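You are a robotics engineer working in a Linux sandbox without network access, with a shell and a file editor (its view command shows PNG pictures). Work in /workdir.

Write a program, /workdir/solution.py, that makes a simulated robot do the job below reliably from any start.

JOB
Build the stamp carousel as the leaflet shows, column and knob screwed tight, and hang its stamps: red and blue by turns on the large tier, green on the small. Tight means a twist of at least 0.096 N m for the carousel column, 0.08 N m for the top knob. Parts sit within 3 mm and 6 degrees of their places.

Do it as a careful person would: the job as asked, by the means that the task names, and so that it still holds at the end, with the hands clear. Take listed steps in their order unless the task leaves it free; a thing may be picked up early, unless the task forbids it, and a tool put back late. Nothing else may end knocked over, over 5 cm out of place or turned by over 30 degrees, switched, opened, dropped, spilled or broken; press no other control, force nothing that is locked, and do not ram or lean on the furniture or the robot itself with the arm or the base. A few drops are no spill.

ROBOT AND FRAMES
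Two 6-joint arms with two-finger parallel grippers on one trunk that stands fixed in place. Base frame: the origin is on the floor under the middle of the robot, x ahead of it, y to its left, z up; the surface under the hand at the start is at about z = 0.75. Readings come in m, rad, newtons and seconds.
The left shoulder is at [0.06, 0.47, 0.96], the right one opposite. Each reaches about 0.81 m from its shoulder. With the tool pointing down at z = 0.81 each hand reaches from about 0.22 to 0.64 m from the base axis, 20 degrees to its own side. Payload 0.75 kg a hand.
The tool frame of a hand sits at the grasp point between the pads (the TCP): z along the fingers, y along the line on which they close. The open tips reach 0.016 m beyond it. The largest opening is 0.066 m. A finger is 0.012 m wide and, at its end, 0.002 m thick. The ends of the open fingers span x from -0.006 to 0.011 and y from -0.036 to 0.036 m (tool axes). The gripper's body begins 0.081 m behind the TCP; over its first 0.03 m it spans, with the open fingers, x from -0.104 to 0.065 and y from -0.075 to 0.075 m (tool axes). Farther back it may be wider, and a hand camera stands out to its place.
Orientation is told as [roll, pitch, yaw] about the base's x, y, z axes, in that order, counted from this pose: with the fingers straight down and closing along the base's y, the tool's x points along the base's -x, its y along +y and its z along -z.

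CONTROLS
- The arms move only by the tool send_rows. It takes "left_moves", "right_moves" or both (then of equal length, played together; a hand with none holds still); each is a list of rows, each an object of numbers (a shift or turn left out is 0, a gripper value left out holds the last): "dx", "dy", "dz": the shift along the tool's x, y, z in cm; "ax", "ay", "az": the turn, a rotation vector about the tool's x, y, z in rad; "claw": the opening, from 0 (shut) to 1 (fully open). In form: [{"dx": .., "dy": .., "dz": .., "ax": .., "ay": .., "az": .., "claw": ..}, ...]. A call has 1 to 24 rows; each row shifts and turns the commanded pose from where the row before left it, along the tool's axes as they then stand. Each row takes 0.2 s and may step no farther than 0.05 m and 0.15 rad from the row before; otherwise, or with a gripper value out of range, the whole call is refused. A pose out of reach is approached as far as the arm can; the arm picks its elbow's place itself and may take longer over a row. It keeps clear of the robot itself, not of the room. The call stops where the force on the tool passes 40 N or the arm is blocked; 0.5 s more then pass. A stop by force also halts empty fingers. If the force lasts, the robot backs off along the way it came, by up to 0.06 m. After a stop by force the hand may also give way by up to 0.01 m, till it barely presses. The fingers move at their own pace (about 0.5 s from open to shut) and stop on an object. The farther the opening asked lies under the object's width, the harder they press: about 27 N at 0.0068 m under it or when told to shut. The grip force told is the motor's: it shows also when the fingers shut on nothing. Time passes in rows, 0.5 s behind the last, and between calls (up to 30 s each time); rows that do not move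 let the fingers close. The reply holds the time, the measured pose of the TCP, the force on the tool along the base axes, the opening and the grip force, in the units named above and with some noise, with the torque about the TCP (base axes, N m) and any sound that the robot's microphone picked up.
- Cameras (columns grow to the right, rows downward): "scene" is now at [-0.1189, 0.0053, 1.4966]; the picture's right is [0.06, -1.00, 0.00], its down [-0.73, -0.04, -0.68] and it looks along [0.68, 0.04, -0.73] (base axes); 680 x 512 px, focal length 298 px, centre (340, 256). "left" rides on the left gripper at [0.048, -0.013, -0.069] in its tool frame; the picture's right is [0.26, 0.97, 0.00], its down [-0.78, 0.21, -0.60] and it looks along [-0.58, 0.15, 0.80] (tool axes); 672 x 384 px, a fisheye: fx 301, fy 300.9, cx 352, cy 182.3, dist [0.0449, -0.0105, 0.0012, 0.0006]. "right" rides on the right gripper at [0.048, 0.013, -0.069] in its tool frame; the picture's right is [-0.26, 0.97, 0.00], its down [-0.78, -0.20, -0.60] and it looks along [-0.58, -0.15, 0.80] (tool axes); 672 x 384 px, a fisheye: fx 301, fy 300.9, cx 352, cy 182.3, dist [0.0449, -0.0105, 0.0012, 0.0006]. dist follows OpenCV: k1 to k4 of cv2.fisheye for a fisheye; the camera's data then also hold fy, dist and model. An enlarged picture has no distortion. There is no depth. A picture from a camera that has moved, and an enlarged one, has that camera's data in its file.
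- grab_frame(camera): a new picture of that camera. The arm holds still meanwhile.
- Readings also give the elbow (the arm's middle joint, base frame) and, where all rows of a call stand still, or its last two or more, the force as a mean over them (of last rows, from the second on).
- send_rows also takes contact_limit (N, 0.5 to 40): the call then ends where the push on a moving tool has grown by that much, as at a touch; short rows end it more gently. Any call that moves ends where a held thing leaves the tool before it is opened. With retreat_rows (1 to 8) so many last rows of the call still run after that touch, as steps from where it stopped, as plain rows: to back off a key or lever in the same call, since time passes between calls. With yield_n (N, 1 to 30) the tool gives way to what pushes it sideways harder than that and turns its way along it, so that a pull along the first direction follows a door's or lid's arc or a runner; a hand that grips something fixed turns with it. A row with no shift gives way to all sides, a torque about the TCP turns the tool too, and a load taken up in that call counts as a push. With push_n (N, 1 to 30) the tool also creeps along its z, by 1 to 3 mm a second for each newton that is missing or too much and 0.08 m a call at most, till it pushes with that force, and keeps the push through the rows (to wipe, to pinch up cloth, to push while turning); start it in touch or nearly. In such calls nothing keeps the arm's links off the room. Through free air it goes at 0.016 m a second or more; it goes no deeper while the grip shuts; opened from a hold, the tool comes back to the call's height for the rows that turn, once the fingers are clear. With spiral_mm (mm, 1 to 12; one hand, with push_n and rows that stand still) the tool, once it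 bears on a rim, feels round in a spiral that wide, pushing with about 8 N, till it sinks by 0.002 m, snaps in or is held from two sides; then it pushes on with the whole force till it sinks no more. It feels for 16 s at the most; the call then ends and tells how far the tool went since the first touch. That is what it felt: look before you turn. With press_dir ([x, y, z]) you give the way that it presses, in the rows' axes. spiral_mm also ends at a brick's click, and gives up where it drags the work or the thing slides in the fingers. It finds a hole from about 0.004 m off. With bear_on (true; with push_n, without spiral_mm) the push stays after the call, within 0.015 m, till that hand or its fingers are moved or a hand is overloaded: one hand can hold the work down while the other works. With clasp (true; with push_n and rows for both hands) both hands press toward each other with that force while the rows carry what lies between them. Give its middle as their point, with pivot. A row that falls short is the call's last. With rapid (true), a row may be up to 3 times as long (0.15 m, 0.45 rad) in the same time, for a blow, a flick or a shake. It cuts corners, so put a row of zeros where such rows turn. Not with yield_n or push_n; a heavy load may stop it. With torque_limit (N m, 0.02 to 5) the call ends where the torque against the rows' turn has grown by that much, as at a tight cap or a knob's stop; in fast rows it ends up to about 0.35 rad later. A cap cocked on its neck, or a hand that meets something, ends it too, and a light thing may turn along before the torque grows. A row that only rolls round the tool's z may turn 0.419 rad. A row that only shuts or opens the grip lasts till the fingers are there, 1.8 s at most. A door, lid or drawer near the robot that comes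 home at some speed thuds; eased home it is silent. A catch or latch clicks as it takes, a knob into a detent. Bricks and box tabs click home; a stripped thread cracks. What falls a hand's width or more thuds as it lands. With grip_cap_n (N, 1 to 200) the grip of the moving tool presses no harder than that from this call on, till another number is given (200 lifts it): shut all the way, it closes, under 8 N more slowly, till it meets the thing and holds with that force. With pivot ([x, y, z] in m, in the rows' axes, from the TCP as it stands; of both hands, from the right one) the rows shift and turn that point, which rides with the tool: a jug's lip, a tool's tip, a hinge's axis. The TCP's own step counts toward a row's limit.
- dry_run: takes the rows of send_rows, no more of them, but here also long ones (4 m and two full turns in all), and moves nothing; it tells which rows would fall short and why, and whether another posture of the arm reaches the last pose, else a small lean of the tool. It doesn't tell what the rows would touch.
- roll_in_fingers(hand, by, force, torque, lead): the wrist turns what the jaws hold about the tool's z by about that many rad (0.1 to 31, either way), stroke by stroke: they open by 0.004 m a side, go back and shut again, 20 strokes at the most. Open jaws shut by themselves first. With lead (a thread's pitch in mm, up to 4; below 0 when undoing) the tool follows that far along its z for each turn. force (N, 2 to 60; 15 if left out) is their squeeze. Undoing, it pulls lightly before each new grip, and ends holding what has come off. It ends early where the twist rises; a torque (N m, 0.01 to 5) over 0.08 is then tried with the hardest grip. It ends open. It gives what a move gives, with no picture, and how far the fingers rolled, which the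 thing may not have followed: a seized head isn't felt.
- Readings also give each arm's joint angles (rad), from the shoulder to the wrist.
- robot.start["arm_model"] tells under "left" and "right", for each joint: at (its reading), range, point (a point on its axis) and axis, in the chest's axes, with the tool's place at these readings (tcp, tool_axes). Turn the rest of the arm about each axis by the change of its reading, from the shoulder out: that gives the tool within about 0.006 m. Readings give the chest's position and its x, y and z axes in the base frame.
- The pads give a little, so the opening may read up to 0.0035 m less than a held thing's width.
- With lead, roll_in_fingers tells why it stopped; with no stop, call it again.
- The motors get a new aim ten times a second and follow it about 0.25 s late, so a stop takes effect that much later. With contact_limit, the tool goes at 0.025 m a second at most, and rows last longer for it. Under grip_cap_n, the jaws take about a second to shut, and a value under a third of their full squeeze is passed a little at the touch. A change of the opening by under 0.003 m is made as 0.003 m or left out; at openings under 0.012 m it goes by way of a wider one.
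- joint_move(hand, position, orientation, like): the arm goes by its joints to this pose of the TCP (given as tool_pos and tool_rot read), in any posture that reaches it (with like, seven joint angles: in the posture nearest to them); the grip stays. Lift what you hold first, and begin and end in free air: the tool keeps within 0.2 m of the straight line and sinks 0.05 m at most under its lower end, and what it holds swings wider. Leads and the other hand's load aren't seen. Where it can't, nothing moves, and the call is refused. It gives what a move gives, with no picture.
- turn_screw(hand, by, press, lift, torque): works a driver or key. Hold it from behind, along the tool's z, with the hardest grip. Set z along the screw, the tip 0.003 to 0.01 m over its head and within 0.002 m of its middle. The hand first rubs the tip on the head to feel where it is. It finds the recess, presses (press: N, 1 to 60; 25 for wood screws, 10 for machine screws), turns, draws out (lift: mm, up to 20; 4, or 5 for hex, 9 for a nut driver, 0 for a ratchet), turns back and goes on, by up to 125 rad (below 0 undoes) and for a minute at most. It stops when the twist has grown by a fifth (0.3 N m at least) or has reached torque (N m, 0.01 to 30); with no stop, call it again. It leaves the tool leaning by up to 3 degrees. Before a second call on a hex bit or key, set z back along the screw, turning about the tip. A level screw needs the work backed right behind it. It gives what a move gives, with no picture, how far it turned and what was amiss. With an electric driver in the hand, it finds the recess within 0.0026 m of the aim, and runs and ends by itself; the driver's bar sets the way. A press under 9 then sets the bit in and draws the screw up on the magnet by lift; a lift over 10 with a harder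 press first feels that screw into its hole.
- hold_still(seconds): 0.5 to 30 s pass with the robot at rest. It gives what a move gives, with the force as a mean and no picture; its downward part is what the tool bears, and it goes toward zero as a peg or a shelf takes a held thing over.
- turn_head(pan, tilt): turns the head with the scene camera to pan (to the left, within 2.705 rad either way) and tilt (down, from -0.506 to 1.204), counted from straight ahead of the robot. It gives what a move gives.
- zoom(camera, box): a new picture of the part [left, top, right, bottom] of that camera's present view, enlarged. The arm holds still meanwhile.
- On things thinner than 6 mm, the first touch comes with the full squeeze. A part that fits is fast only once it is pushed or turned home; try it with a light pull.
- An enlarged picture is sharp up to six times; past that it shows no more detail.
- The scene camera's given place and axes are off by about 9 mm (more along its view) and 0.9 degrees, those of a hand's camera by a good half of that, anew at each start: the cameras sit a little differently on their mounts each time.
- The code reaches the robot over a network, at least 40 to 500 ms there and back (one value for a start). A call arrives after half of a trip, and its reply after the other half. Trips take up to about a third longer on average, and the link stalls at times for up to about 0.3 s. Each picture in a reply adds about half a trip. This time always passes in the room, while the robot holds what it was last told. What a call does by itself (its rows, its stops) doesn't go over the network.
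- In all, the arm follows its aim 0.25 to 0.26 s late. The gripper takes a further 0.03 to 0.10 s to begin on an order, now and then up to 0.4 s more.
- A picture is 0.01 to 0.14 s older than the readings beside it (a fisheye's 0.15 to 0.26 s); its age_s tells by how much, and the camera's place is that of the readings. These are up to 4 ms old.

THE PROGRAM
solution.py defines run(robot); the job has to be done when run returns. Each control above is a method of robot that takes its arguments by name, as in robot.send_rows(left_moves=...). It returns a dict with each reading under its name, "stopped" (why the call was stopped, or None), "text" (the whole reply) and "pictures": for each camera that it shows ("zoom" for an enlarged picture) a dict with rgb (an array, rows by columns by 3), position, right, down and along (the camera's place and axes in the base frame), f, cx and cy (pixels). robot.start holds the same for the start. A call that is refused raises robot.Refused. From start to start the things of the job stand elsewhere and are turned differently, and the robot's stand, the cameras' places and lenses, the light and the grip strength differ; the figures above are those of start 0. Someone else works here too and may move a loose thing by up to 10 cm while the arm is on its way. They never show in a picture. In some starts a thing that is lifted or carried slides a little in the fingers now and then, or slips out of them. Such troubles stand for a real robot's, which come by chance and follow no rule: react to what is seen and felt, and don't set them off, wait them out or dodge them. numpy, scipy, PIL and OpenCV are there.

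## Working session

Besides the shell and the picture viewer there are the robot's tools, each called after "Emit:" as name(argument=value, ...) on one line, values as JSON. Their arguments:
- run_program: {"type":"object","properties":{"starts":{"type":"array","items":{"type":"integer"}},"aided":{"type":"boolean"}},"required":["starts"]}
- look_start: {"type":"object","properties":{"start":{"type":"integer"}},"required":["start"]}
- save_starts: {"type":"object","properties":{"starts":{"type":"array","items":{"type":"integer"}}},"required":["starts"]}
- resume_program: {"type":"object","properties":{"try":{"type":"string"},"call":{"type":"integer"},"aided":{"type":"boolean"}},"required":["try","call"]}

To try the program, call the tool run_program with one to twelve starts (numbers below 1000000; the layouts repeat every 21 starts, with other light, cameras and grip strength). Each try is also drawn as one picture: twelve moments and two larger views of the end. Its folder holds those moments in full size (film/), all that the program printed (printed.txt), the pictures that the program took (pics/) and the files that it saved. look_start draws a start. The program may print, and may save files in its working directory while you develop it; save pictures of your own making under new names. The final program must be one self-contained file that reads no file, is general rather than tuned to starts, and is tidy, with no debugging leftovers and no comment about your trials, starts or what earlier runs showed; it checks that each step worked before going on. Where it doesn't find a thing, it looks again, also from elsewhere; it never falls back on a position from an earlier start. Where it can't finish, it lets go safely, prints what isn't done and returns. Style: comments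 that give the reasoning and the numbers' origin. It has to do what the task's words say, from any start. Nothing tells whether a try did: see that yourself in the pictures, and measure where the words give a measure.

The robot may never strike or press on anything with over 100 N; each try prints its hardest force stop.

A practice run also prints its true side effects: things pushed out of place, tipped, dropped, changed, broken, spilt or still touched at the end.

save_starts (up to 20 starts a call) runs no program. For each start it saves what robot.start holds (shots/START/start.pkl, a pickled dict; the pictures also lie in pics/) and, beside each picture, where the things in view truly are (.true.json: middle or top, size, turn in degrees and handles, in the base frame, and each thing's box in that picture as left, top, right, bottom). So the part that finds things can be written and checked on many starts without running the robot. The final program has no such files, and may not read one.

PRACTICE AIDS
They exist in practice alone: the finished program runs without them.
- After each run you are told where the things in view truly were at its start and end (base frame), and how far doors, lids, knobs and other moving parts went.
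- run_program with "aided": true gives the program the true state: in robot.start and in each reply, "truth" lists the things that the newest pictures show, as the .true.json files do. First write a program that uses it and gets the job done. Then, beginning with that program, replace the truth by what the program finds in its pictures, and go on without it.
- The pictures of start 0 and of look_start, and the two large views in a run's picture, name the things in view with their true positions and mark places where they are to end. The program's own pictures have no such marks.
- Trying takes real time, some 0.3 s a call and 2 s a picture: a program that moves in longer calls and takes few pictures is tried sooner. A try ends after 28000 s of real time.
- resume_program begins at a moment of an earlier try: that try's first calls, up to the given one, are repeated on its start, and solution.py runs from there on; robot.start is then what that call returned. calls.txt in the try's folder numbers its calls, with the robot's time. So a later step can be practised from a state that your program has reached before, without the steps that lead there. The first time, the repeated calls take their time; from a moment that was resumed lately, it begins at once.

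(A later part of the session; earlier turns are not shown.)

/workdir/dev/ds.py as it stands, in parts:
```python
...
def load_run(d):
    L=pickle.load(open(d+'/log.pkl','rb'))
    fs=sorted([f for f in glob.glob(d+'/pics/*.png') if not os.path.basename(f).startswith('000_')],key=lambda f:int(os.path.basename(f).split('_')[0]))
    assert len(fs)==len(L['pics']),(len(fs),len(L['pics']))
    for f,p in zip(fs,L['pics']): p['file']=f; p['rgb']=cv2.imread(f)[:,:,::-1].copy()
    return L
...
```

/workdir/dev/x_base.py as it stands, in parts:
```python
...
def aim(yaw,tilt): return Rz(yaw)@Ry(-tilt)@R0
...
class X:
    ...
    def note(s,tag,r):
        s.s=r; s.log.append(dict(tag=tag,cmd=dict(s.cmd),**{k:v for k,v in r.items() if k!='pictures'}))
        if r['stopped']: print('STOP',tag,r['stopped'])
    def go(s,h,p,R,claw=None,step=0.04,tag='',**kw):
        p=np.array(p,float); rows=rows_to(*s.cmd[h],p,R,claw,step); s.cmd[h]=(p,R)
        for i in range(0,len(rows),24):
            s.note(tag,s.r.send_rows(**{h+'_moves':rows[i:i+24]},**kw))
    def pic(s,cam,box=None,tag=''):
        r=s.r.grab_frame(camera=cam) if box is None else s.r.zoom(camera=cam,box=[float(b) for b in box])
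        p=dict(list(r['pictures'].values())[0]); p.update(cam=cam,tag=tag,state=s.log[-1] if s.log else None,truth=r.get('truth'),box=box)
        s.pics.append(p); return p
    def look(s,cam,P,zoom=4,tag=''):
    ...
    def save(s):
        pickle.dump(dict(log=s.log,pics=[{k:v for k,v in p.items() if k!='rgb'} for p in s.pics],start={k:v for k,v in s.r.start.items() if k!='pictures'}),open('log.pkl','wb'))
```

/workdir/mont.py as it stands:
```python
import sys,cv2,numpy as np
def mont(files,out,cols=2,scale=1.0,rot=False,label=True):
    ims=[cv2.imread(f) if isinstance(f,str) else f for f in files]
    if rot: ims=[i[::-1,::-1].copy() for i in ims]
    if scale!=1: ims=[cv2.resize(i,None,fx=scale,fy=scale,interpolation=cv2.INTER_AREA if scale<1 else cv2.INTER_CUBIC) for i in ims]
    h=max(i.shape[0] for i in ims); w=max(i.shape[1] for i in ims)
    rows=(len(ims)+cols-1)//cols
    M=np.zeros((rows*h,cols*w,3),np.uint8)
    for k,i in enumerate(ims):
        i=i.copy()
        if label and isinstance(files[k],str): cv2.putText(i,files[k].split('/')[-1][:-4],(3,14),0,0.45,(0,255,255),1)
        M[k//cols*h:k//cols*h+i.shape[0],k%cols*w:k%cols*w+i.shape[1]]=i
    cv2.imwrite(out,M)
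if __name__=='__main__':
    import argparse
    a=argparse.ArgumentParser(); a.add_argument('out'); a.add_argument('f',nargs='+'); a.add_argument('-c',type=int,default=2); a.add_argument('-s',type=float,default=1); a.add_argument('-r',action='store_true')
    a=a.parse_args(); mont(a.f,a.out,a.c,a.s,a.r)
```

View /tmp/a.png

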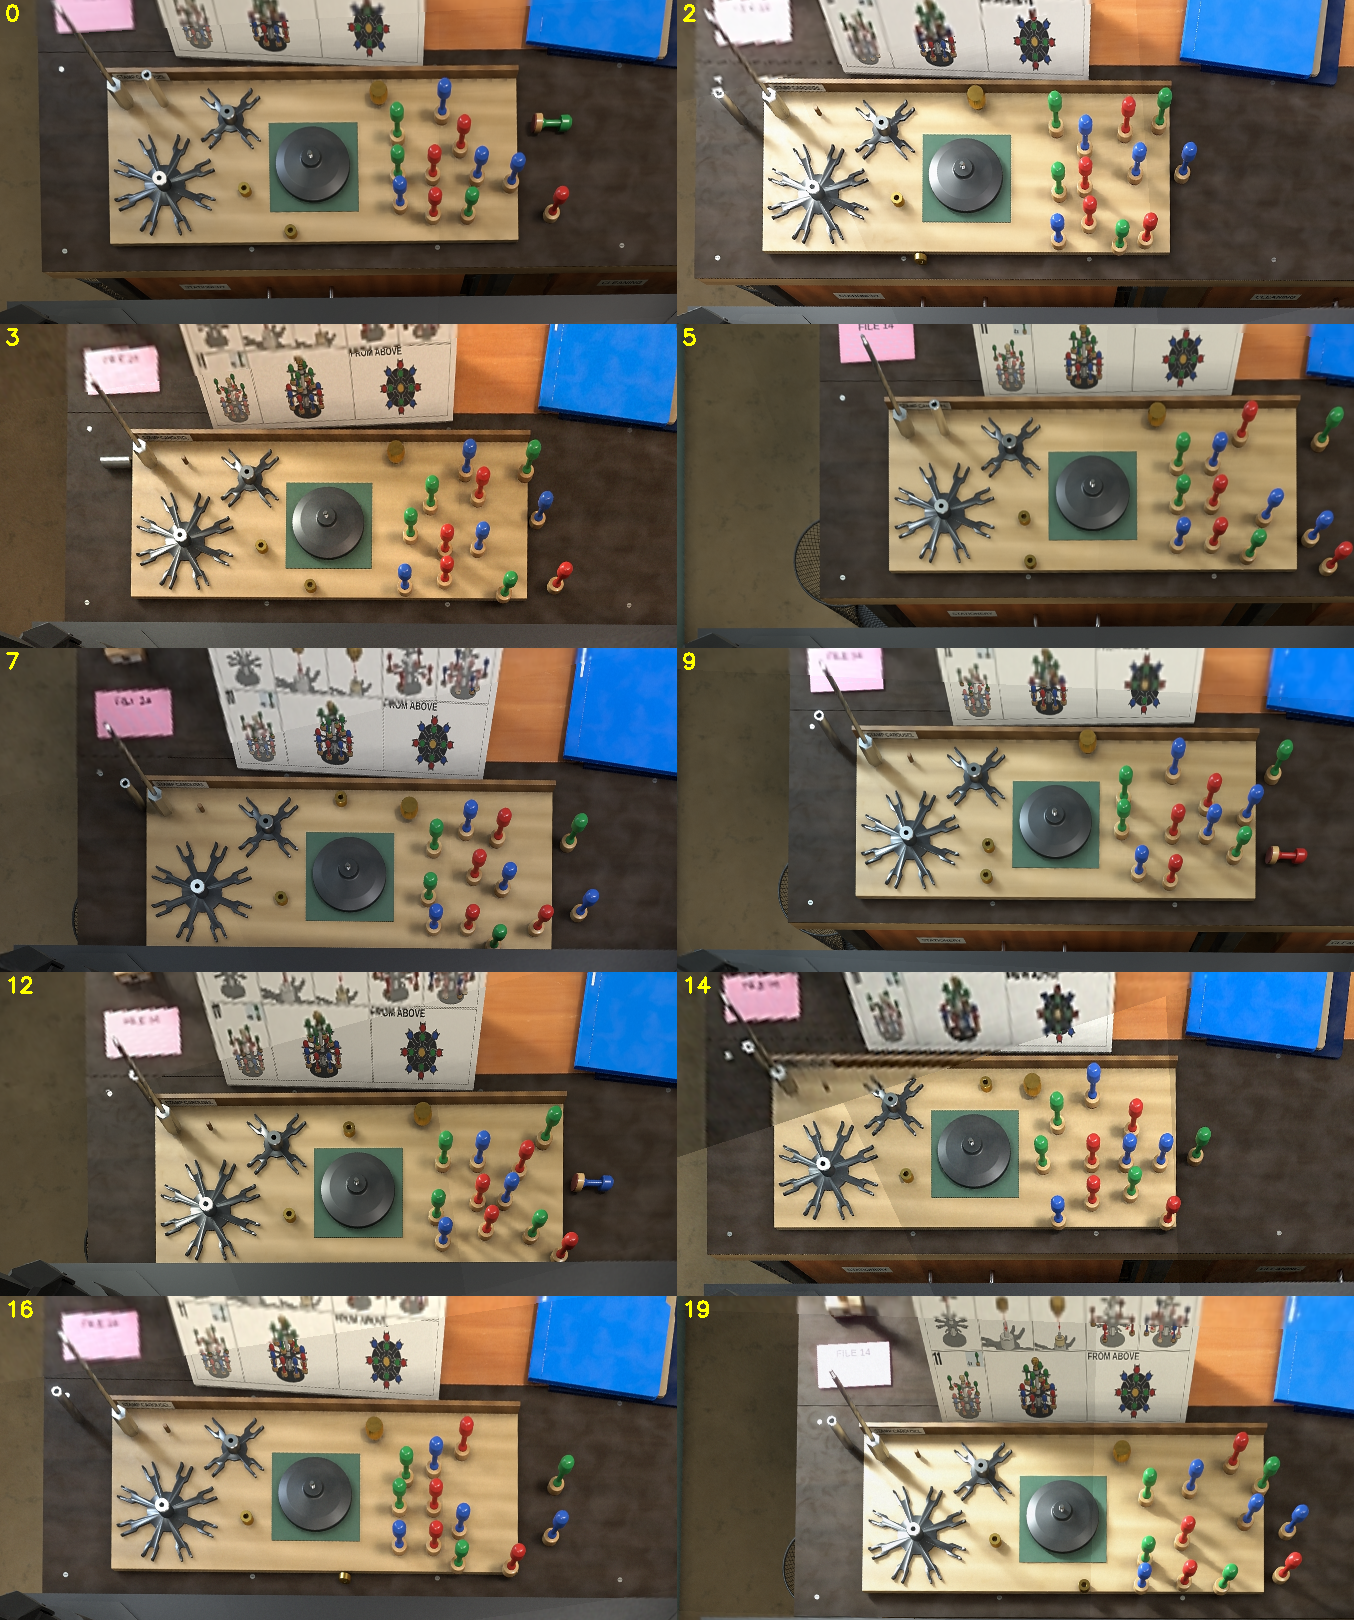

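```bash
cd /workdir
cat > dev/kin0.py <<'EOF'
import numpy as np
from scipy.spatial.transform import Rotation as Rot
R0=np.diag([-1.,1,-1])
def rot_of(rpy): return Rot.from_euler('xyz',rpy).as_matrix()@R0
def rv(v): return Rot.from_rotvec(v).as_matrix()
class Kin:
    def __init__(s,m,chest=(0,0,0.96)):
        J=[0,1,3,4,5,6]
        s.at=np.array(m['at'])[J]; s.pt=np.array(m['point'])[J]+chest; s.ax=np.array(m['axis'])[J]; s.ax/=np.linalg.norm(s.ax,axis=1)[:,None]
        s.tcp=np.array(m['tcp'])+chest; s.R=Rot.from_matrix(np.array(m['tool_axes']).T).as_matrix()
    def fk(s,q,full=False):
        R=np.eye(3); t=np.zeros(3); P=[];A=[];Rs=[]
        for i in range(6):
            P.append(R@s.pt[i]+t); A.append(R@s.ax[i]); Q=rv(s.ax[i]*(q[i]-s.at[i])); t=t+R@(s.pt[i]-Q@s.pt[i]); R=R@Q; Rs.append(R)
        p=R@s.tcp+t
        if full: return p,R@s.R,np.array(P),np.array(A),Rs
        return p,R@s.R
    def ik(s,p,R,q):
        q=np.array(q,float)
        for _ in range(20):
            pp,RR,P,A,_=s.fk(q,True); J=np.vstack([np.cross(A,pp-P).T,A.T]); e=np.r_[p-pp,Rot.from_matrix(R@RR.T).as_rotvec()]
            q+=np.linalg.solve(J.T@J+1e-8*np.eye(6),J.T@e)
            if np.abs(e).max()<1e-8: break
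        return q
EOF
python3 - <<'EOF'
import sys; sys.path.insert(0,'dev')
from kin0 import *; import pickle
np.set_printoptions(precision=1,suppress=True,linewidth=220)
d=pickle.load(open('/workdir/runs/004_start0/log.pkl','rb'))
K=Kin(d['start']['arm_model']['left'],d['start']['chest position'])
E=[]
for l in d['log']:
    q=np.array(l['left_joint angles'])[[0,1,3,4,5,6]]; p,R=K.fk(q); E.append(np.r_[p-l['left_tool_pos'],Rot.from_matrix(R@rot_of(l['left_tool_rot']).T).as_rotvec()]*1e3)
print('fk-read',np.mean(E,0),np.std(E,0),np.abs(E).max(0))
for ax in (0,2):
    S=[l for l in d['log'] if l['tag']==f'step{ax}']
    q=np.array([np.array(l['left_joint angles'])[[0,1,3,4,5,6]] for l in S]); qc=np.array([K.ik(*l['cmd']['left'],q[0]) for l in S]); qm=np.array([K.ik(l['left_tool_pos'],rot_of(l['left_tool_rot']),q[0]) for l in S])
    for j in range(6):
        print(j,'c',(qc[:,j]-qc[-1,j])*1e3); print(j,'m',(q[:,j]-qc[-1,j])*1e3)
print(q[0])
EOF
```

```text
fk-read [-0.2  0.1 -0.   0.4 -0.4 -0.1] [0.2 0.2 0.3 1.  1.  1. ] [0.8 0.5 0.9 2.8 2.6 2.6]
0 c [ -1.5  -3.1  -4.6  -6.1  -7.6  -9.1 -10.6 -12.1 -10.6  -9.1  -7.6  -6.1  -4.6  -3.1  -1.5   0.    1.5   3.1   4.6   6.2   4.6   3.1   1.5   0. ]
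0 m [ 1.6  1.6 -0.4 -4.4 -5.4 -5.4 -7.4 -7.4 -7.4 -7.4 -7.4 -7.4 -7.4 -5.4 -2.4 -2.4  1.6  1.6  2.6  4.6  4.6  4.6  4.6  2.6]
1 c [  2.6   5.2   7.7  10.3  12.9  15.5  18.2  20.8  18.2  15.5  12.9  10.3   7.7   5.2   2.6   0.   -2.6  -5.1  -7.7 -10.2  -7.7  -5.1  -2.6   0. ]
1 m [-4.5 -2.5  2.5  6.5  8.5  9.5  9.5 15.5 15.5 15.5 15.5 15.5 15.5 15.5 15.5 15.5 15.5 13.5  9.5  6.5  6.5  6.5  6.5  6.5]
2 c [ -3.6  -7.3 -10.9 -14.6 -18.3 -22.  -25.7 -29.5 -25.7 -22.  -18.3 -14.6 -10.9  -7.3  -3.6   0.    3.6   7.2  10.8  14.4  10.8   7.2   3.6   0. ]
2 m [  0.3  -1.7  -4.7  -8.7 -13.7 -18.7 -18.7 -23.7 -25.7 -25.7 -25.7 -25.7 -22.7 -16.7 -11.7 -11.7  -9.7  -2.7   0.3   5.3   7.3   7.3   7.3   7.3]
3 c [-0. -0. -0. -0. -0. -0. -0. -0. -0. -0. -0. -0. -0. -0. -0.  0.  0.  0.  0.  0.  0.  0.  0.  0.]
3 m [-0.1 -0.1 -0.1 -0.1 -0.1 -0.1 -0.1 -0.1 -0.1 -0.1 -0.1 -0.1 -0.1 -0.1 -0.1 -0.1 -0.1 -0.1 -0.1 -0.1 -0.1 -0.1 -0.1 -0.1]
4 c [ 1.1  2.1  3.2  4.3  5.4  6.5  7.6  8.7  7.6  6.5  5.4  4.3  3.2  2.1  1.1  0.  -1.  -2.1 -3.1 -4.1 -3.1 -2.1 -1.   0. ]
4 m [0.8 0.8 2.8 2.8 4.8 7.8 7.8 9.8 9.8 9.8 9.8 9.8 9.8 9.8 7.8 7.8 7.8 7.8 4.8 2.8 2.8 2.8 2.8 2.8]
5 c [ -1.5  -3.1  -4.6  -6.1  -7.6  -9.1 -10.6 -12.1 -10.6  -9.1  -7.6  -6.1  -4.6  -3.1  -1.5   0.    1.5   3.1   4.6   6.2   4.6   3.1   1.5   0. ]
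5 m [ 3.4  1.4 -1.6 -3.6 -5.6 -6.6 -6.6 -8.6 -8.6 -8.6 -8.6 -8.6 -8.6 -6.6 -3.6 -3.6 -0.6 -0.6  1.4  3.4  3.4  3.4  3.4  3.4]
0 c [-0. -0. -0. -0. -0. -0. -0. -0. -0. -0. -0. -0. -0. -0. -0.  0.  0.  0.  0.  0.  0.  0.  0.  0.]
0 m [2.6 2.6 2.6 2.6 2.6 2.6 2.6 2.6 2.6 2.6 2.6 2.6 2.6 2.6 1.6 1.6 1.6 1.6 1.6 1.6 1.6 1.6 1.6 1.6]
1 c [-0.5 -0.9 -1.3 -1.8 -2.2 -2.6 -3.  -3.4 -3.  -2.6 -2.2 -1.8 -1.3 -0.9 -0.5  0.   0.5  0.9  1.4  1.9  1.4  0.9  0.5  0. ]
1 m [2.5 2.5 2.5 2.5 2.5 2.5 2.5 2.5 2.5 2.5 2.5 1.5 1.5 1.5 1.5 1.5 1.5 2.5 2.5 2.5 2.5 2.5 2.5 2.5]
2 c [ -2.7  -5.5  -8.2 -11.  -13.7 -16.5 -19.3 -22.1 -19.3 -16.5 -13.7 -11.   -8.2  -5.5  -2.7   0.    2.7   5.4   8.1  10.7   8.1   5.4   2.7   0. ]
2 m [ -6.7  -6.7  -6.7  -6.7  -8.7  -8.7  -9.7  -9.7  -9.7 -11.7 -11.7 -11.7 -11.7 -11.7 -11.7  -8.7  -6.7  -2.7  -1.7   0.3   2.3   2.3   2.3   2.3]
3 c [ 0.  0.  0.  0.  0.  0.  0.  0.  0.  0.  0.  0.  0.  0.  0.  0. -0. -0. -0. -0. -0. -0. -0.  0.]
3 m [-0.1 -0.1 -0.1 -0.1 -0.1 -0.1 -0.1 -0.1 -0.1 -0.1 -0.1 -0.1 -0.1 -0.1 -0.1 -0.1 -0.1 -0.1 -0.1 -0.1 -0.1 -0.1 -0.1 -0.1]
4 c [  3.2   6.4   9.5  12.7  15.9  19.1  22.3  25.5  22.3  19.1  15.9  12.7   9.5   6.4   3.2   0.   -3.2  -6.3  -9.5 -12.7  -9.5  -6.3  -3.2   0. ]
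4 m [ 2.8  4.8  7.8 11.8 14.8 16.8 20.8 21.8 21.8 21.8 21.8 21.8 14.8 11.8 11.8  7.8  4.8 -0.2 -4.2 -6.2 -6.2 -6.2 -2.2 -0.2]
5 c [ 0.  0.  0.  0.  0.  0.  0.  0.  0.  0.  0.  0.  0.  0.  0.  0. -0. -0. -0. -0. -0. -0. -0.  0.]
5 m [3.4 3.4 3.4 3.4 3.4 3.4 3.4 3.4 3.4 3.4 3.4 3.4 3.4 1.4 1.4 1.4 1.4 1.4 1.4 1.4 1.4 1.4 1.4 1.4]
[0.7 0.2 1.5 0.  1.4 0.1]
```

```bash
cd /workdir; cat > dev/x3.py <<'EOF'
def run(robot):
    x=X(robot)
    T=[t for t in robot.start['truth'] if t['name']=='large tier']
    off=np.array([T[0]['centre'][0]-0.401,T[0]['centre'][1]-0.4,0])
    rng=np.random.default_rng(1)
    park={'left':[0.2,0.68,1.08],'right':[0.2,-0.62,1.08]}
    try:
        x.go('right',park['right'],aim(0,0)); x.go('left',park['left'],aim(0,0))
        for P in [(0.43,0.14,0.77),(0.42,0.38,0.78),(0.42,-0.1,0.77)]: x.look('scene',np.array(P)+off,3.2,'scene')
        for h,sg in(('left',1),('right',-1)):
            n=0
            while n<22:
                p=np.array([rng.uniform(0.3,0.45),rng.uniform(0.08,0.36) if sg>0 else rng.uniform(-0.2,0.12),rng.uniform(0.9,0.98)])+off
                psi=np.arctan2(p[1]-sg*0.47,p[0]-0.06)
                tilt=rng.choice([0,0,0.3,0.6,0.8]); yaw=psi+(rng.uniform(-1.3,1.3) if tilt==0 else rng.uniform(-0.6,0.6)); R=aim(yaw,tilt)
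                w=p-0.2*R[:,2]
                if np.linalg.norm(w-[0.06,sg*0.47,0.96])>0.58 or np.hypot(*(w-[0.06,sg*0.47,0.96])[:2])<0.2: continue
                x.go(h,p,R,tag='cal'); x.note('cal',robot.hold_still(seconds=0.5)); x.pic(h,tag='cal'); n+=1
                if n%4==0:
                    for s2 in (1,-1):
                        x.go(h,p+s2*np.array([0.015,0.015,0.015]),R@Rot.from_rotvec(s2*np.array([.07,.07,.07])).as_matrix()); x.go(h,p,R,tag='cal'); x.note('cal',robot.hold_still(seconds=0.5)); x.pic(h,tag='cal'); n+=1
            p=np.array([0.33,0.2 if sg>0 else 0.05,0.95])+off; R=aim(-sg*1.3,-0.15)
            x.go(h,p,R); x.go(h,p-[0,0,0.07],R)
            for claw in (1,0.65,0.33,0.12):
                x.go(h,p-[0,0,0.07],R,claw=claw); x.note('f',robot.hold_still(seconds=0.5)); x.pic(h,tag='fing'); x.pic(h,[220,30,480,290],tag='fingz')
            x.go(h,p+[0,0,0.08],R,claw=1); x.go(h,park[h],aim(0,0))
    finally: x.save()
EOF
cat dev/x_base.py dev/x3.py > solution.py
```

```text
(no output)
```

Emit:
run_program(starts=[0,13], aided=true)

```text
start 0: the program ran to its end; ended at 186 s after 197 calls; force stops 0; side effects: none; picture: runs/006_start0/film.png
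truly, at the start (base frame, m): brass bush middle [0.319, 0.189, 0.767], turned -80.0 degrees; brass bush middle [0.39, 0.265, 0.767], turned -90.0 degrees; spacer sleeve middle [0.54, 0.4, 0.787], turned -90.0 degrees; large tier middle [0.401, 0.4, 0.771], turned -68.0 degrees; small tier middle [0.511, 0.288, 0.77], turned -45.0 degrees; red round stamp middle [0.409, -0.05, 0.795], turned -90.0 degrees; blue round stamp middle [0.361, 0.005, 0.795], turned 112.0 degrees; red round stamp middle [0.455, -0.097, 0.795], turned 135.0 degrees; blue round stamp middle [0.395, -0.181, 0.795], turned -170.0 degrees; red round stamp middle [0.351, -0.253, 0.783], turned 72.0 degrees; blue round stamp middle [0.511, -0.067, 0.795], turned -143.0 degrees; red round stamp middle [0.343, -0.05, 0.795], turned -90.0 degrees; blue round stamp middle [0.406, -0.124, 0.795], turned -93.0 degrees; green round stamp middle [0.475, 0.008, 0.795], turned -90.0 degrees; green round stamp middle [0.343, -0.108, 0.795], turned -90.0 degrees; green round stamp middle [0.501, -0.255, 0.762], turned 5.0 degrees
truly, at the end (base frame, m): brass bush middle [0.319, 0.189, 0.767], turned -80.0 degrees; brass bush middle [0.39, 0.265, 0.767], turned -90.0 degrees; spacer sleeve middle [0.54, 0.4, 0.787], turned -90.0 degrees; large tier middle [0.401, 0.4, 0.771], turned -68.0 degrees; small tier middle [0.511, 0.288, 0.77], turned -45.0 degrees; red round stamp middle [0.409, -0.05, 0.795], turned -90.0 degrees; blue round stamp middle [0.361, 0.005, 0.795], turned 112.0 degrees; red round stamp middle [0.455, -0.097, 0.795], turned 135.0 degrees; blue round stamp middle [0.395, -0.181, 0.795], turned -170.0 degrees; red round stamp middle [0.351, -0.253, 0.783], turned 72.0 degrees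; blue round stamp middle [0.511, -0.067, 0.795], turned -143.0 degrees; red round stamp middle [0.343, -0.05, 0.795], turned -90.0 degrees; blue round stamp middle [0.406, -0.124, 0.795], turned -93.0 degrees; green round stamp middle [0.475, 0.008, 0.795], turned -90.0 degrees; green round stamp middle [0.343, -0.108, 0.795], turned -90.0 degrees; green round stamp middle [0.501, -0.255, 0.762], turned 5.0 degrees

start 13: the program ran to its end; ended at 209 s after 197 calls; force stops 0; side effects: none; picture: runs/006_start13/film.png
truly, at the start (base frame, m): brass bush middle [0.317, 0.097, 0.767], turned 62.0 degrees; brass bush middle [0.39, 0.165, 0.767], turned -90.0 degrees; spacer sleeve middle [0.495, 0.448, 0.775], turned -3.0 degrees; large tier middle [0.401, 0.3, 0.771], turned -68.0 degrees; small tier middle [0.511, 0.188, 0.77], turned -45.0 degrees; red round stamp middle [0.409, -0.15, 0.795], turned -90.0 degrees; blue round stamp middle [0.307, -0.07, 0.795], turned -36.0 degrees; red round stamp middle [0.472, -0.235, 0.795], turned -100.0 degrees; blue round stamp middle [0.424, -0.265, 0.795], turned 57.0 degrees; red round stamp middle [0.364, -0.294, 0.795], turned 147.0 degrees; blue round stamp middle [0.521, -0.166, 0.795], turned 50.0 degrees; red round stamp middle [0.343, -0.15, 0.795], turned -90.0 degrees; blue round stamp middle [0.409, -0.208, 0.795], turned -90.0 degrees; green round stamp middle [0.475, -0.092, 0.795], turned -90.0 degrees; green round stamp middle [0.321, -0.195, 0.795], turned 67.0 degrees; green round stamp middle [0.484, -0.286, 0.795], turned 115.0 degrees
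truly, at the end (base frame, m): brass bush middle [0.317, 0.097, 0.767], turned 62.0 degrees; brass bush middle [0.39, 0.165, 0.767], turned -90.0 degrees; spacer sleeve middle [0.495, 0.448, 0.775], turned -3.0 degrees; large tier middle [0.401, 0.3, 0.771], turned -68.0 degrees; small tier middle [0.511, 0.188, 0.77], turned -45.0 degrees; red round stamp middle [0.409, -0.15, 0.795], turned -90.0 degrees; blue round stamp middle [0.307, -0.07, 0.795], turned -36.0 degrees; red round stamp middle [0.472, -0.235, 0.795], turned -100.0 degrees; blue round stamp middle [0.424, -0.265, 0.795], turned 57.0 degrees; red round stamp middle [0.364, -0.294, 0.795], turned 147.0 degrees; blue round stamp middle [0.521, -0.166, 0.795], turned 50.0 degrees; red round stamp middle [0.343, -0.15, 0.795], turned -90.0 degrees; blue round stamp middle [0.409, -0.208, 0.795], turned -90.0 degrees; green round stamp middle [0.475, -0.092, 0.795], turned -90.0 degrees; green round stamp middle [0.321, -0.195, 0.795], turned 67.0 degrees; green round stamp middle [0.484, -0.286, 0.795], turned 115.0 degrees
```

```bash
cd /workdir; python3 - <<'EOF'
import sys; sys.path.insert(0,'dev'); sys.path.insert(0,'.')
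from ds import *; from mont import mont
np.set_printoptions(precision=4,suppress=True,linewidth=220)
from kin0 import rot_of
for s in (0,13):
    L=load_run(f'runs/006_start{s}')
    for h in('left','right'):
        p=[p for p in L['pics'] if p['tag']=='fing' and p['cam']==h]
        st=p[0]['state']; R=rot_of(st[h+'_tool_rot']); print(s,h,R.T@(p[0]['position']-st[h+'_tool_pos']),R.T@p[0]['along'],R.T@p[0]['right'],p[0]['f'],p[0]['cx'],p[0]['cy'],p[0]['dist'],[q['state'][h+'_finger_gap'] for q in p])
L=load_run('runs/006_start0')
g=lambda p:(255*(p['rgb'][:,:,::-1]/255.)**0.6).astype(np.uint8)
Z=[g(p) for p in L['pics'] if p['tag']=='fingz']
mont([Z[0],Z[2],Z[4],Z[6]],'/tmp/a.png',2)
EOF
```

```text
0 left [ 0.0476 -0.0133 -0.0703] [-0.5781  0.1532  0.8014] [ 0.2557  0.9667 -0.0003] 301.0 352.0 182.3 [ 0.0449 -0.0105  0.0012  0.0006] [0.0661, 0.0431, 0.0221, 0.0081]
0 right [ 0.0473  0.0124 -0.0694] [-0.5757 -0.1546  0.8029] [-0.2571  0.9663  0.0017] 301.0 352.0 182.3 [ 0.0449 -0.0105  0.0012  0.0006] [0.0661, 0.0431, 0.0221, 0.0081]
13 left [ 0.0479 -0.0132 -0.0702] [-0.576   0.1516  0.8033] [0.2551 0.9669 0.0005] 301.0 352.0 182.3 [ 0.0449 -0.0105  0.0012  0.0006] [0.066, 0.0428, 0.0221, 0.0082]
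13 right [ 0.0462  0.0117 -0.067 ] [-0.5775 -0.1526  0.802 ] [-0.2562  0.9666 -0.0007] 301.0 352.0 182.3 [ 0.0449 -0.0105  0.0012  0.0006] [0.066, 0.0428, 0.0221, 0.0082]
```

View /tmp/a.png

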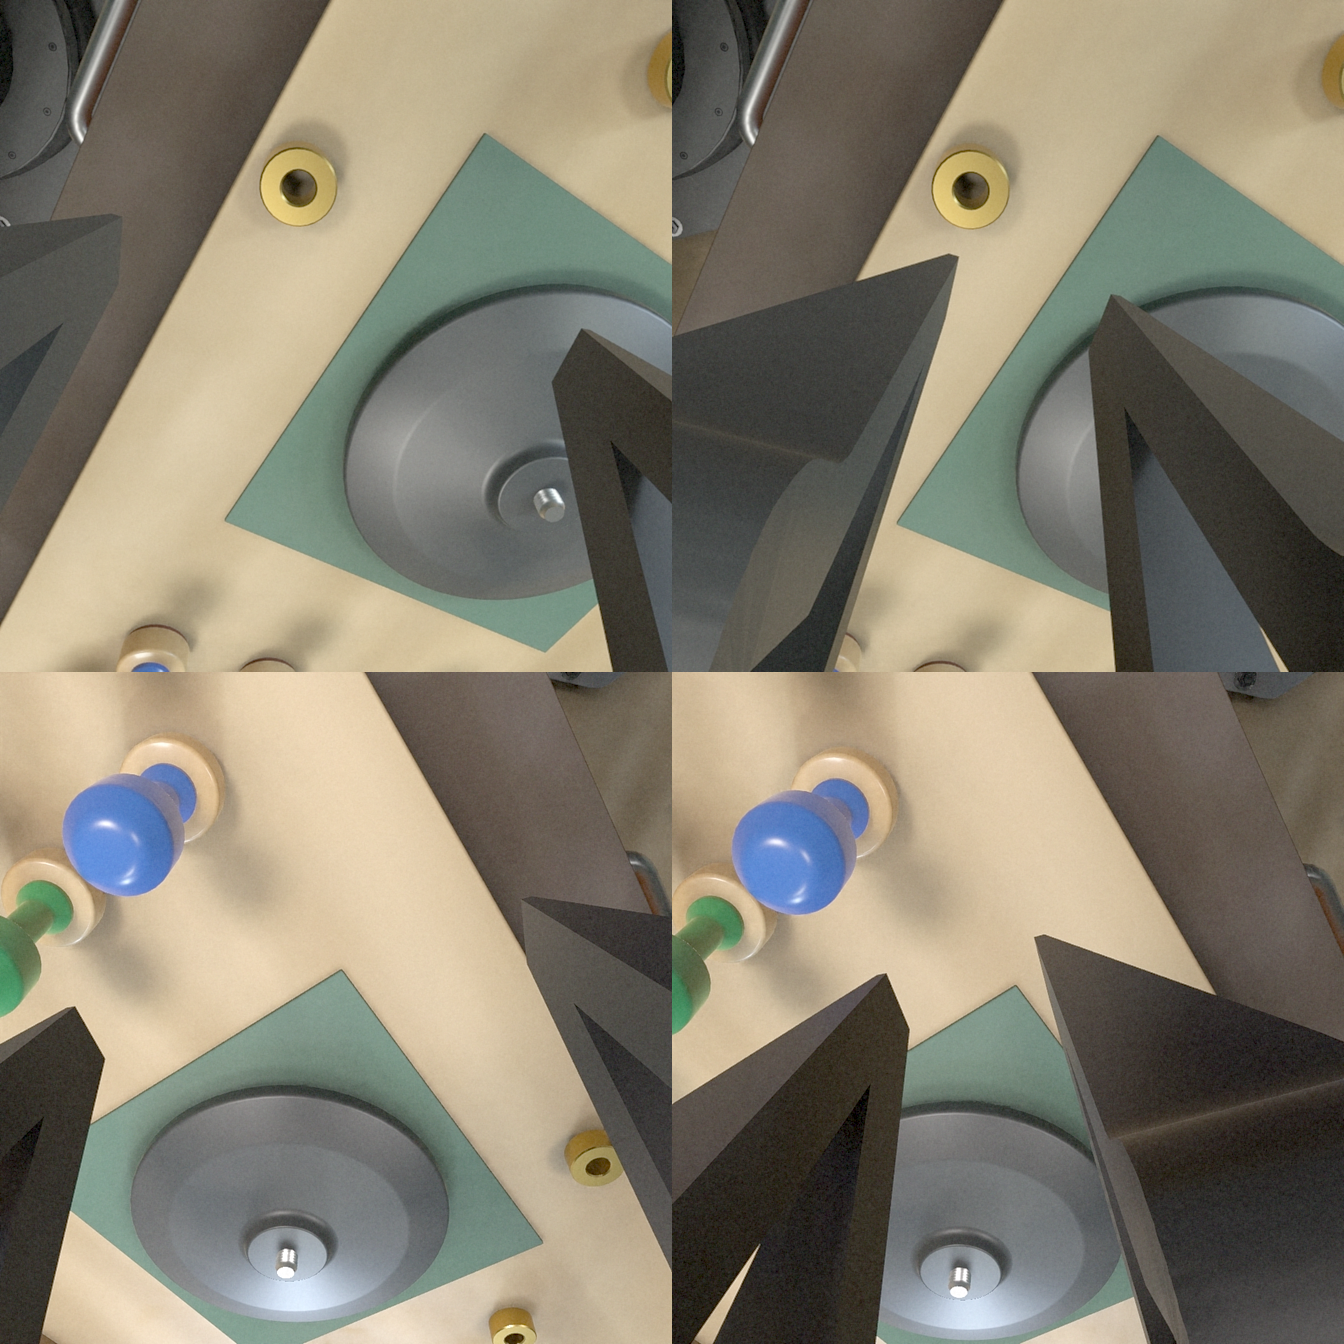

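```bash
cd /workdir; cat > dev/v0.py <<'EOF'
"""measuring tools (development)"""
import numpy as np, cv2
from scipy.spatial.transform import Rotation as Rot
def rv(v): return Rot.from_rotvec(v).as_matrix()
def unit(v): v=np.asarray(v,float); return v/np.linalg.norm(v,axis=-1,keepdims=True)
OPP=np.array([[.33,.34,.33],[1.0,-1.0,0],[.5,.5,-1.0]],np.float32)
class View:
    def __init__(s,p,blur=0.9):
        s.p=p; s.rgb=p['rgb']; s.f=p['f']; s.fy=p.get('fy',p['f']); s.c=np.array([p['cx'],p['cy']]); s.k=p['dist'] if p.get('model')=='fisheye' else None
        s.R=Rot.from_matrix(np.array([p['right'],p['down'],p['along']]).T).as_matrix(); s.t=np.array(p['position'],float)
        s.img=cv2.GaussianBlur(np.log(s.rgb.astype(np.float32)+40)@OPP.T,(0,0),blur); s.h,s.w=s.rgb.shape[:2]
    def pc(s,Q):
        x,y,z=Q[...,0],Q[...,1],Q[...,2]
        if s.k is None: sc=1/np.maximum(z,1e-4)
        else:
            r=np.hypot(x,y)+1e-12; th=np.arctan2(r,z); t2=th*th; k=s.k; sc=th*(1+t2*(k[0]+t2*(k[1]+t2*(k[2]+t2*k[3]))))/r
        return np.stack([s.f*x*sc,s.fy*y*sc],-1)+s.c-0.5
    def proj(s,P): return s.pc((np.asarray(P)-s.t)@s.R)
    def ray(s,uv):
        m=(np.asarray(uv,float)+0.5-s.c)/[s.f,s.fy]
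        if s.k is None: d=np.concatenate([m,np.ones(m.shape[:-1]+(1,))],-1)
        else:
            td=np.linalg.norm(m,axis=-1,keepdims=True); th=td.copy(); k=s.k
            for _ in range(10): t2=th*th; th=td/(1+t2*(k[0]+t2*(k[1]+t2*(k[2]+t2*k[3]))))
            d=np.concatenate([m/td*np.sin(th),np.cos(th)],-1)
        return unit(d)@s.R.T
    def onz(s,uv,z):
        d=s.ray(uv); return s.t+d*((z-s.t[2])/d[...,2:3])
    def inside(s,uv,m=4): return (uv[:,0]>m)&(uv[:,0]<s.w-1-m)&(uv[:,1]>m)&(uv[:,1]<s.h-1-m)
    def edges(s,uv,n,L,along=1.5):
        o=np.arange(-L-1,L+1.01,0.5); t=np.stack([-n[:,1],n[:,0]],1); acc=0
        for a in(-along,0,along):
            g=(uv[:,None]+o[None,:,None]*n[:,None]+a*t[:,None]).astype(np.float32)
            acc=acc+cv2.remap(s.img,g[...,0],g[...,1],cv2.INTER_CUBIC,borderMode=cv2.BORDER_REPLICATE)
        g=np.linalg.norm(acc[:,2:]-acc[:,:-2],axis=-1)/3; o=o[1:-1]
        a,b,c=g[:,:-2],g[:,1:-1],g[:,2:]; pk=(b>a)&(b>=c)
        off=o[1:-1]+0.25*(a-c)/np.minimum(a-2*b+c,-1e-9)
        return off,np.where(pk,b,0)
def line(a,b,n=20):
    a=np.array(a,float);b=np.array(b,float); return a+np.linspace(0.03,0.97,n)[:,None]*(b-a),np.tile(unit(b-a),(n,1))
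def circle(c,r,n=40,a0=0,a1=2*np.pi):
    a=np.linspace(a0,a1,n,endpoint=False); return np.array(c)+r*np.stack([np.cos(a),np.sin(a),0*a],1),np.stack([-np.sin(a),np.cos(a),0*a],1)
def cat(L): return np.concatenate([l[0] for l in L]),np.concatenate([l[1] for l in L])
def fit(fun,x0,sig,Ls=(12,6,3,2),g0=0.03,verbose=False):
    """fun(x)-> list of (view, Q camera-frame points, T camera-frame tangents, valid)"""
    x=np.array(x0,float); sig=np.array(sig,float); x0=x.copy()
    for L in Ls:
        F=fun(x); Js=[[] for _ in F]; B=[]
        for v,Q,T,ok in F:
            uv=v.pc(Q); t=unit(v.pc(Q+1e-5*T)-uv); n=np.stack([t[:,1],-t[:,0]],1); ok=ok&v.inside(uv)&(Q[:,2]>0.01); B.append((uv,n,ok))
        for j in range(len(x)):
            d=x.copy(); d[j]+=1e-5
            for i,(v,Q,T,_) in enumerate(fun(d)): Js[i].append(((v.pc(Q)-B[i][0])*B[i][1]).sum(1)/1e-5)
        J=np.concatenate([np.array(j).T[b[2]] for j,b in zip(Js,B)])
        E=[f[0].edges(b[0][b[2]],b[1][b[2]],L) for f,b in zip(F,B) if b[2].any()]
        off=np.concatenate([e[0] for e in E]); st=np.concatenate([e[1] for e in E]); st=st**2/(st**2+g0**2)
        dx=np.zeros(len(x)); I=np.arange(len(J))
        for s in np.geomspace(L*0.7,max(L*0.2,0.5),8):
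            r=off-(J@dx)[:,None]; W=st/(1+(r/s)**2)**2; k=W.argmax(1); w=W[I,k]/s**2*0.25
            H=J.T@(J*w[:,None])+np.diag(1/sig**2); dx=np.linalg.solve(H,J.T@(w*off[I,k])+(x0-x)/sig**2)
        x=x+dx; res=off[I,k]-J@dx; good=(np.abs(res)<1)&(st[I,k]>0.3)
        if verbose: print(L,len(J),good.mean(),np.std(res[good]))
    return x,dict(n=len(J),frac=good.mean(),rms=np.std(res[good]),cov=np.linalg.inv(H))
def draw(v,Q,ok=None,im=None,col=(0,255,255),scale=1):
    if im is None: im=cv2.resize((255*(v.rgb[:,:,::-1]/255.)**0.7).astype(np.uint8),None,fx=scale,fy=scale,interpolation=cv2.INTER_CUBIC)
    uv=(v.pc(Q)+0.5)*scale-0.5
    for i,p in enumerate(uv):
        if (ok is None or ok[i]) and Q[i,2]>0.01 and abs(p).max()<5000: cv2.circle(im,(int(round(p[0])),int(round(p[1]))),1 if scale>1 else 0,col,-1)
    return im
EOF
python3 - <<'EOF'
import sys; sys.path.insert(0,'dev'); sys.path.insert(0,'.')
from ds import *; from v0 import *; from kin0 import rot_of
np.set_printoptions(precision=4,suppress=True,linewidth=220)
L=load_run('runs/006_start0')
Z=[p for p in L['pics'] if p['tag']=='fingz']
def tv(p):
    v=View(p); h=p['cam']; R=rot_of(p['state'][h+'_tool_rot']); v.t=R.T@(v.t-p['state'][h+'_tool_pos']); v.R=R.T@v.R; return v,p['state'][h+'_finger_gap']
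def tri(obs):
    A=np.zeros((3,3));b=np.zeros(3)
    for i,uv,sg in obs:
        v,g=tv(Z[i]); d=v.ray(uv); M=np.eye(3)-np.outer(d,d); A+=M; b+=M@(v.t-[0,sg*g/2,0])
    return np.linalg.solve(A,b)
print('L A-',tri([(0,(121,215),-1),(2,(286,256),-1)]),'B-',tri([(0,(118,278),-1),(2,(277,312),-1)]))
print('L A+',tri([(0,(582,328),1),(2,(440,294),1)]),'B+',tri([(0,(552,382),1),(2,(417,348),1)]),'win',tri([(0,(611,440),1),(2,(455,407),1)]))
print('R A-',tri([(4,(75,335),-1),(6,(214,301),-1)]),'B-',tri([(4,(104,386),-1),(6,(238,356),-1)]),'win',tri([(4,(42,446),-1),(6,(197,413),-1)]))
print('R A+',tri([(4,(523,227),1),(6,(364,264),1)]))
EOF
```

```text
L A- [0.008  0.0006 0.0144] B- [-0.0003  0.0011  0.0131]
L A+ [0.0073 0.0009 0.0154] B+ [-0.0021  0.0005  0.0149] win [ 0.0005  0.0032 -0.0015]
R A- [ 0.0064 -0.007   0.0181] B- [-0.0029 -0.0066  0.0171] win [ 0.0003 -0.0088 -0.0002]
R A+ [ 0.0072 -0.0065  0.0162]
```

```bash
cd /workdir; cat > dev/m_finger.py <<'EOF'
import sys; sys.path.insert(0,'dev'); sys.path.insert(0,'.')
from ds import *; from v0 import *; from kin0 import rot_of; from mont import mont
np.set_printoptions(precision=4,suppress=True,linewidth=220)
def tv(p):
    v=View(p); h=p['cam']; R=rot_of(p['state'][h+'_tool_rot']); v.t=R.T@(v.t-p['state'][h+'_tool_pos']); v.R=R.T@v.R; return v,p['state'][h+'_finger_gap']
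G=[]
for s in(0,13):
    L=load_run(f'runs/006_start{s}')
    for h in('left','right'): G.append([tv(p) for p in L['pics'] if p['tag'] in('fingz','fing') and p['cam']==h])
Z=G[0][1::2]
def ln(obs,sg):
    N=[];D=[]
    for i,a,b in obs:
        v,g=Z[i]; n=unit(np.cross(v.ray(a),v.ray(b))); N.append(n); D.append(n@(v.t-[0,sg*g/2,0]))
    N=np.array(N);D=np.array(D); return [np.r_[np.linalg.solve(N[:,:2],D-N[:,2]*z)*[1,sg],z] for z in(0.015,-0.02)]
print('e2',ln([(0,(552,382),(607,670)),(2,(417,348),(443,670))],1))
print('e1',ln([(0,(582,328),(670,437)),(2,(440,294),(670,548))],1))
print('e3',ln([(0,(108,213),(2,228)),(2,(277,254),(2,336))],-1))
print('w',ln([(0,(611,440),(668,668)),(2,(455,407),(480,670))],1))
# per-finger edges: x,y at z=.016 and at z=-.02
m0=np.array([.0072,0,.019,.001, -.002,0,-.011,.002, .0072,.0015,.019,.015])
def edges(m):
    E=[]
    for k,zend in zip(range(3),(-0.015,-0.045,-0.012)):
        a=np.array([m[4*k],m[4*k+1],.016]); b=np.array([m[4*k+2],m[4*k+3],-.02]); E.append(line(a,a+(b-a)*(zend-.016)/-.036,24))
    E.append(line([m[0],m[1],.016],[m[4],m[5],.016],8)); return cat(E)
def pts(v,g,m,e):
    P,T=edges(m); S=np.array([1,-1,1]); o=np.array([0,g/2,0]); P=np.r_[P+o,(P+o)*S]; T=np.r_[T,T*S]; R=v.R@rv(e[3:]); return v,(P-v.t-e[:3])@R,T@R,np.ones(len(P),bool)
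E=[]
for g,e0 in zip(G,([0,0,0],[0,.0068,0],[0,0,0],[0,0,0])):
    best=None
    for dy in(-.006,-.002,.002,.006):
      for dx in(-.004,0,.004):
        e,inf=fit(lambda e:[pts(v,gg,m0,e) for v,gg in g[::2]],[dx,dy,0,0,0,0],[.005]*3+[.003]*3,Ls=(14,8,4,3),g0=0.01)
        if best is None or inf['frac']>best[1]['frac']: best=e,inf
    print(best[0],best[1]['frac']); E.append(best[0])
x0=np.r_[m0,np.concatenate(E)]
f=lambda x:[pts(v,gg,x[:12],x[12+6*i:18+6*i]) for i,g in enumerate(G) for v,gg in g]
x,inf=fit(f,x0,[.003]*12+([.005]*3+[.005]*3)*4,Ls=(14,8,4,3,2),g0=0.01,verbose=True)
print(x[:12].reshape(3,4)); print(x[12:].reshape(4,6)); print(np.sqrt(np.diag(inf['cov']))[:18])
F=f(x); mont([draw(*F[i][:2]) for i in(1,5,13,27)],'/tmp/a.png',2,0.75)
EOF
python3 dev/m_finger.py
```

```text
e2 [array([-0.0026,  0.0008,  0.015 ]), array([-0.0177,  0.0052, -0.02  ])]
e1 [array([ 0.017 , -0.0139,  0.015 ]), array([-0.296,  0.477, -0.02 ])]
e3 [array([ 0.0088, -0.0016,  0.015 ]), array([ 0.0134,  0.018 , -0.02  ])]
w [array([0.0061, 0.002 , 0.015 ]), array([-0.0049,  0.0041, -0.02  ])]
[ 0.005   0.0052 -0.0003 -0.0002  0.0005  0.0007] 0.5640625
[ 0.0047  0.0018 -0.0008  0.0004  0.001   0.0005] 0.5890625
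[-0.001   0.0067  0.0069 -0.0024  0.0004 -0.0002] 0.5078125
[ 0.0034 -0.002   0.0022 -0.0002  0.0002  0.0003] 0.4328125
14 4723 0.5392758839720516 0.5416239547513879
8 4734 0.5726658217152514 0.5519907049185759
4 4717 0.574941700233199 0.5322393689207492
3 4706 0.5737356566085848 0.5244875309446703
2 4696 0.5817717206132879 0.5102182638943619
[[ 0.0086 -0.0002  0.0178  0.0021]
 [-0.0008 -0.0001 -0.0129  0.0033]
 [ 0.009   0.0009  0.0171  0.0157]]
[[ 0.0054  0.0048  0.0005 -0.0003  0.0013  0.004 ]
 [ 0.0055  0.0021 -0.0018  0.0003  0.0014 -0.0029]
 [-0.0005  0.007   0.0076 -0.0047 -0.0019 -0.0011]
 [ 0.0037 -0.0014  0.0024  0.0008 -0.0027 -0.0022]]
[0.0011 0.     0.0011 0.0001 0.0011 0.     0.0011 0.     0.0011 0.0001 0.0011 0.0002 0.0011 0.0001 0.0002 0.0028 0.0015 0.0009]
```

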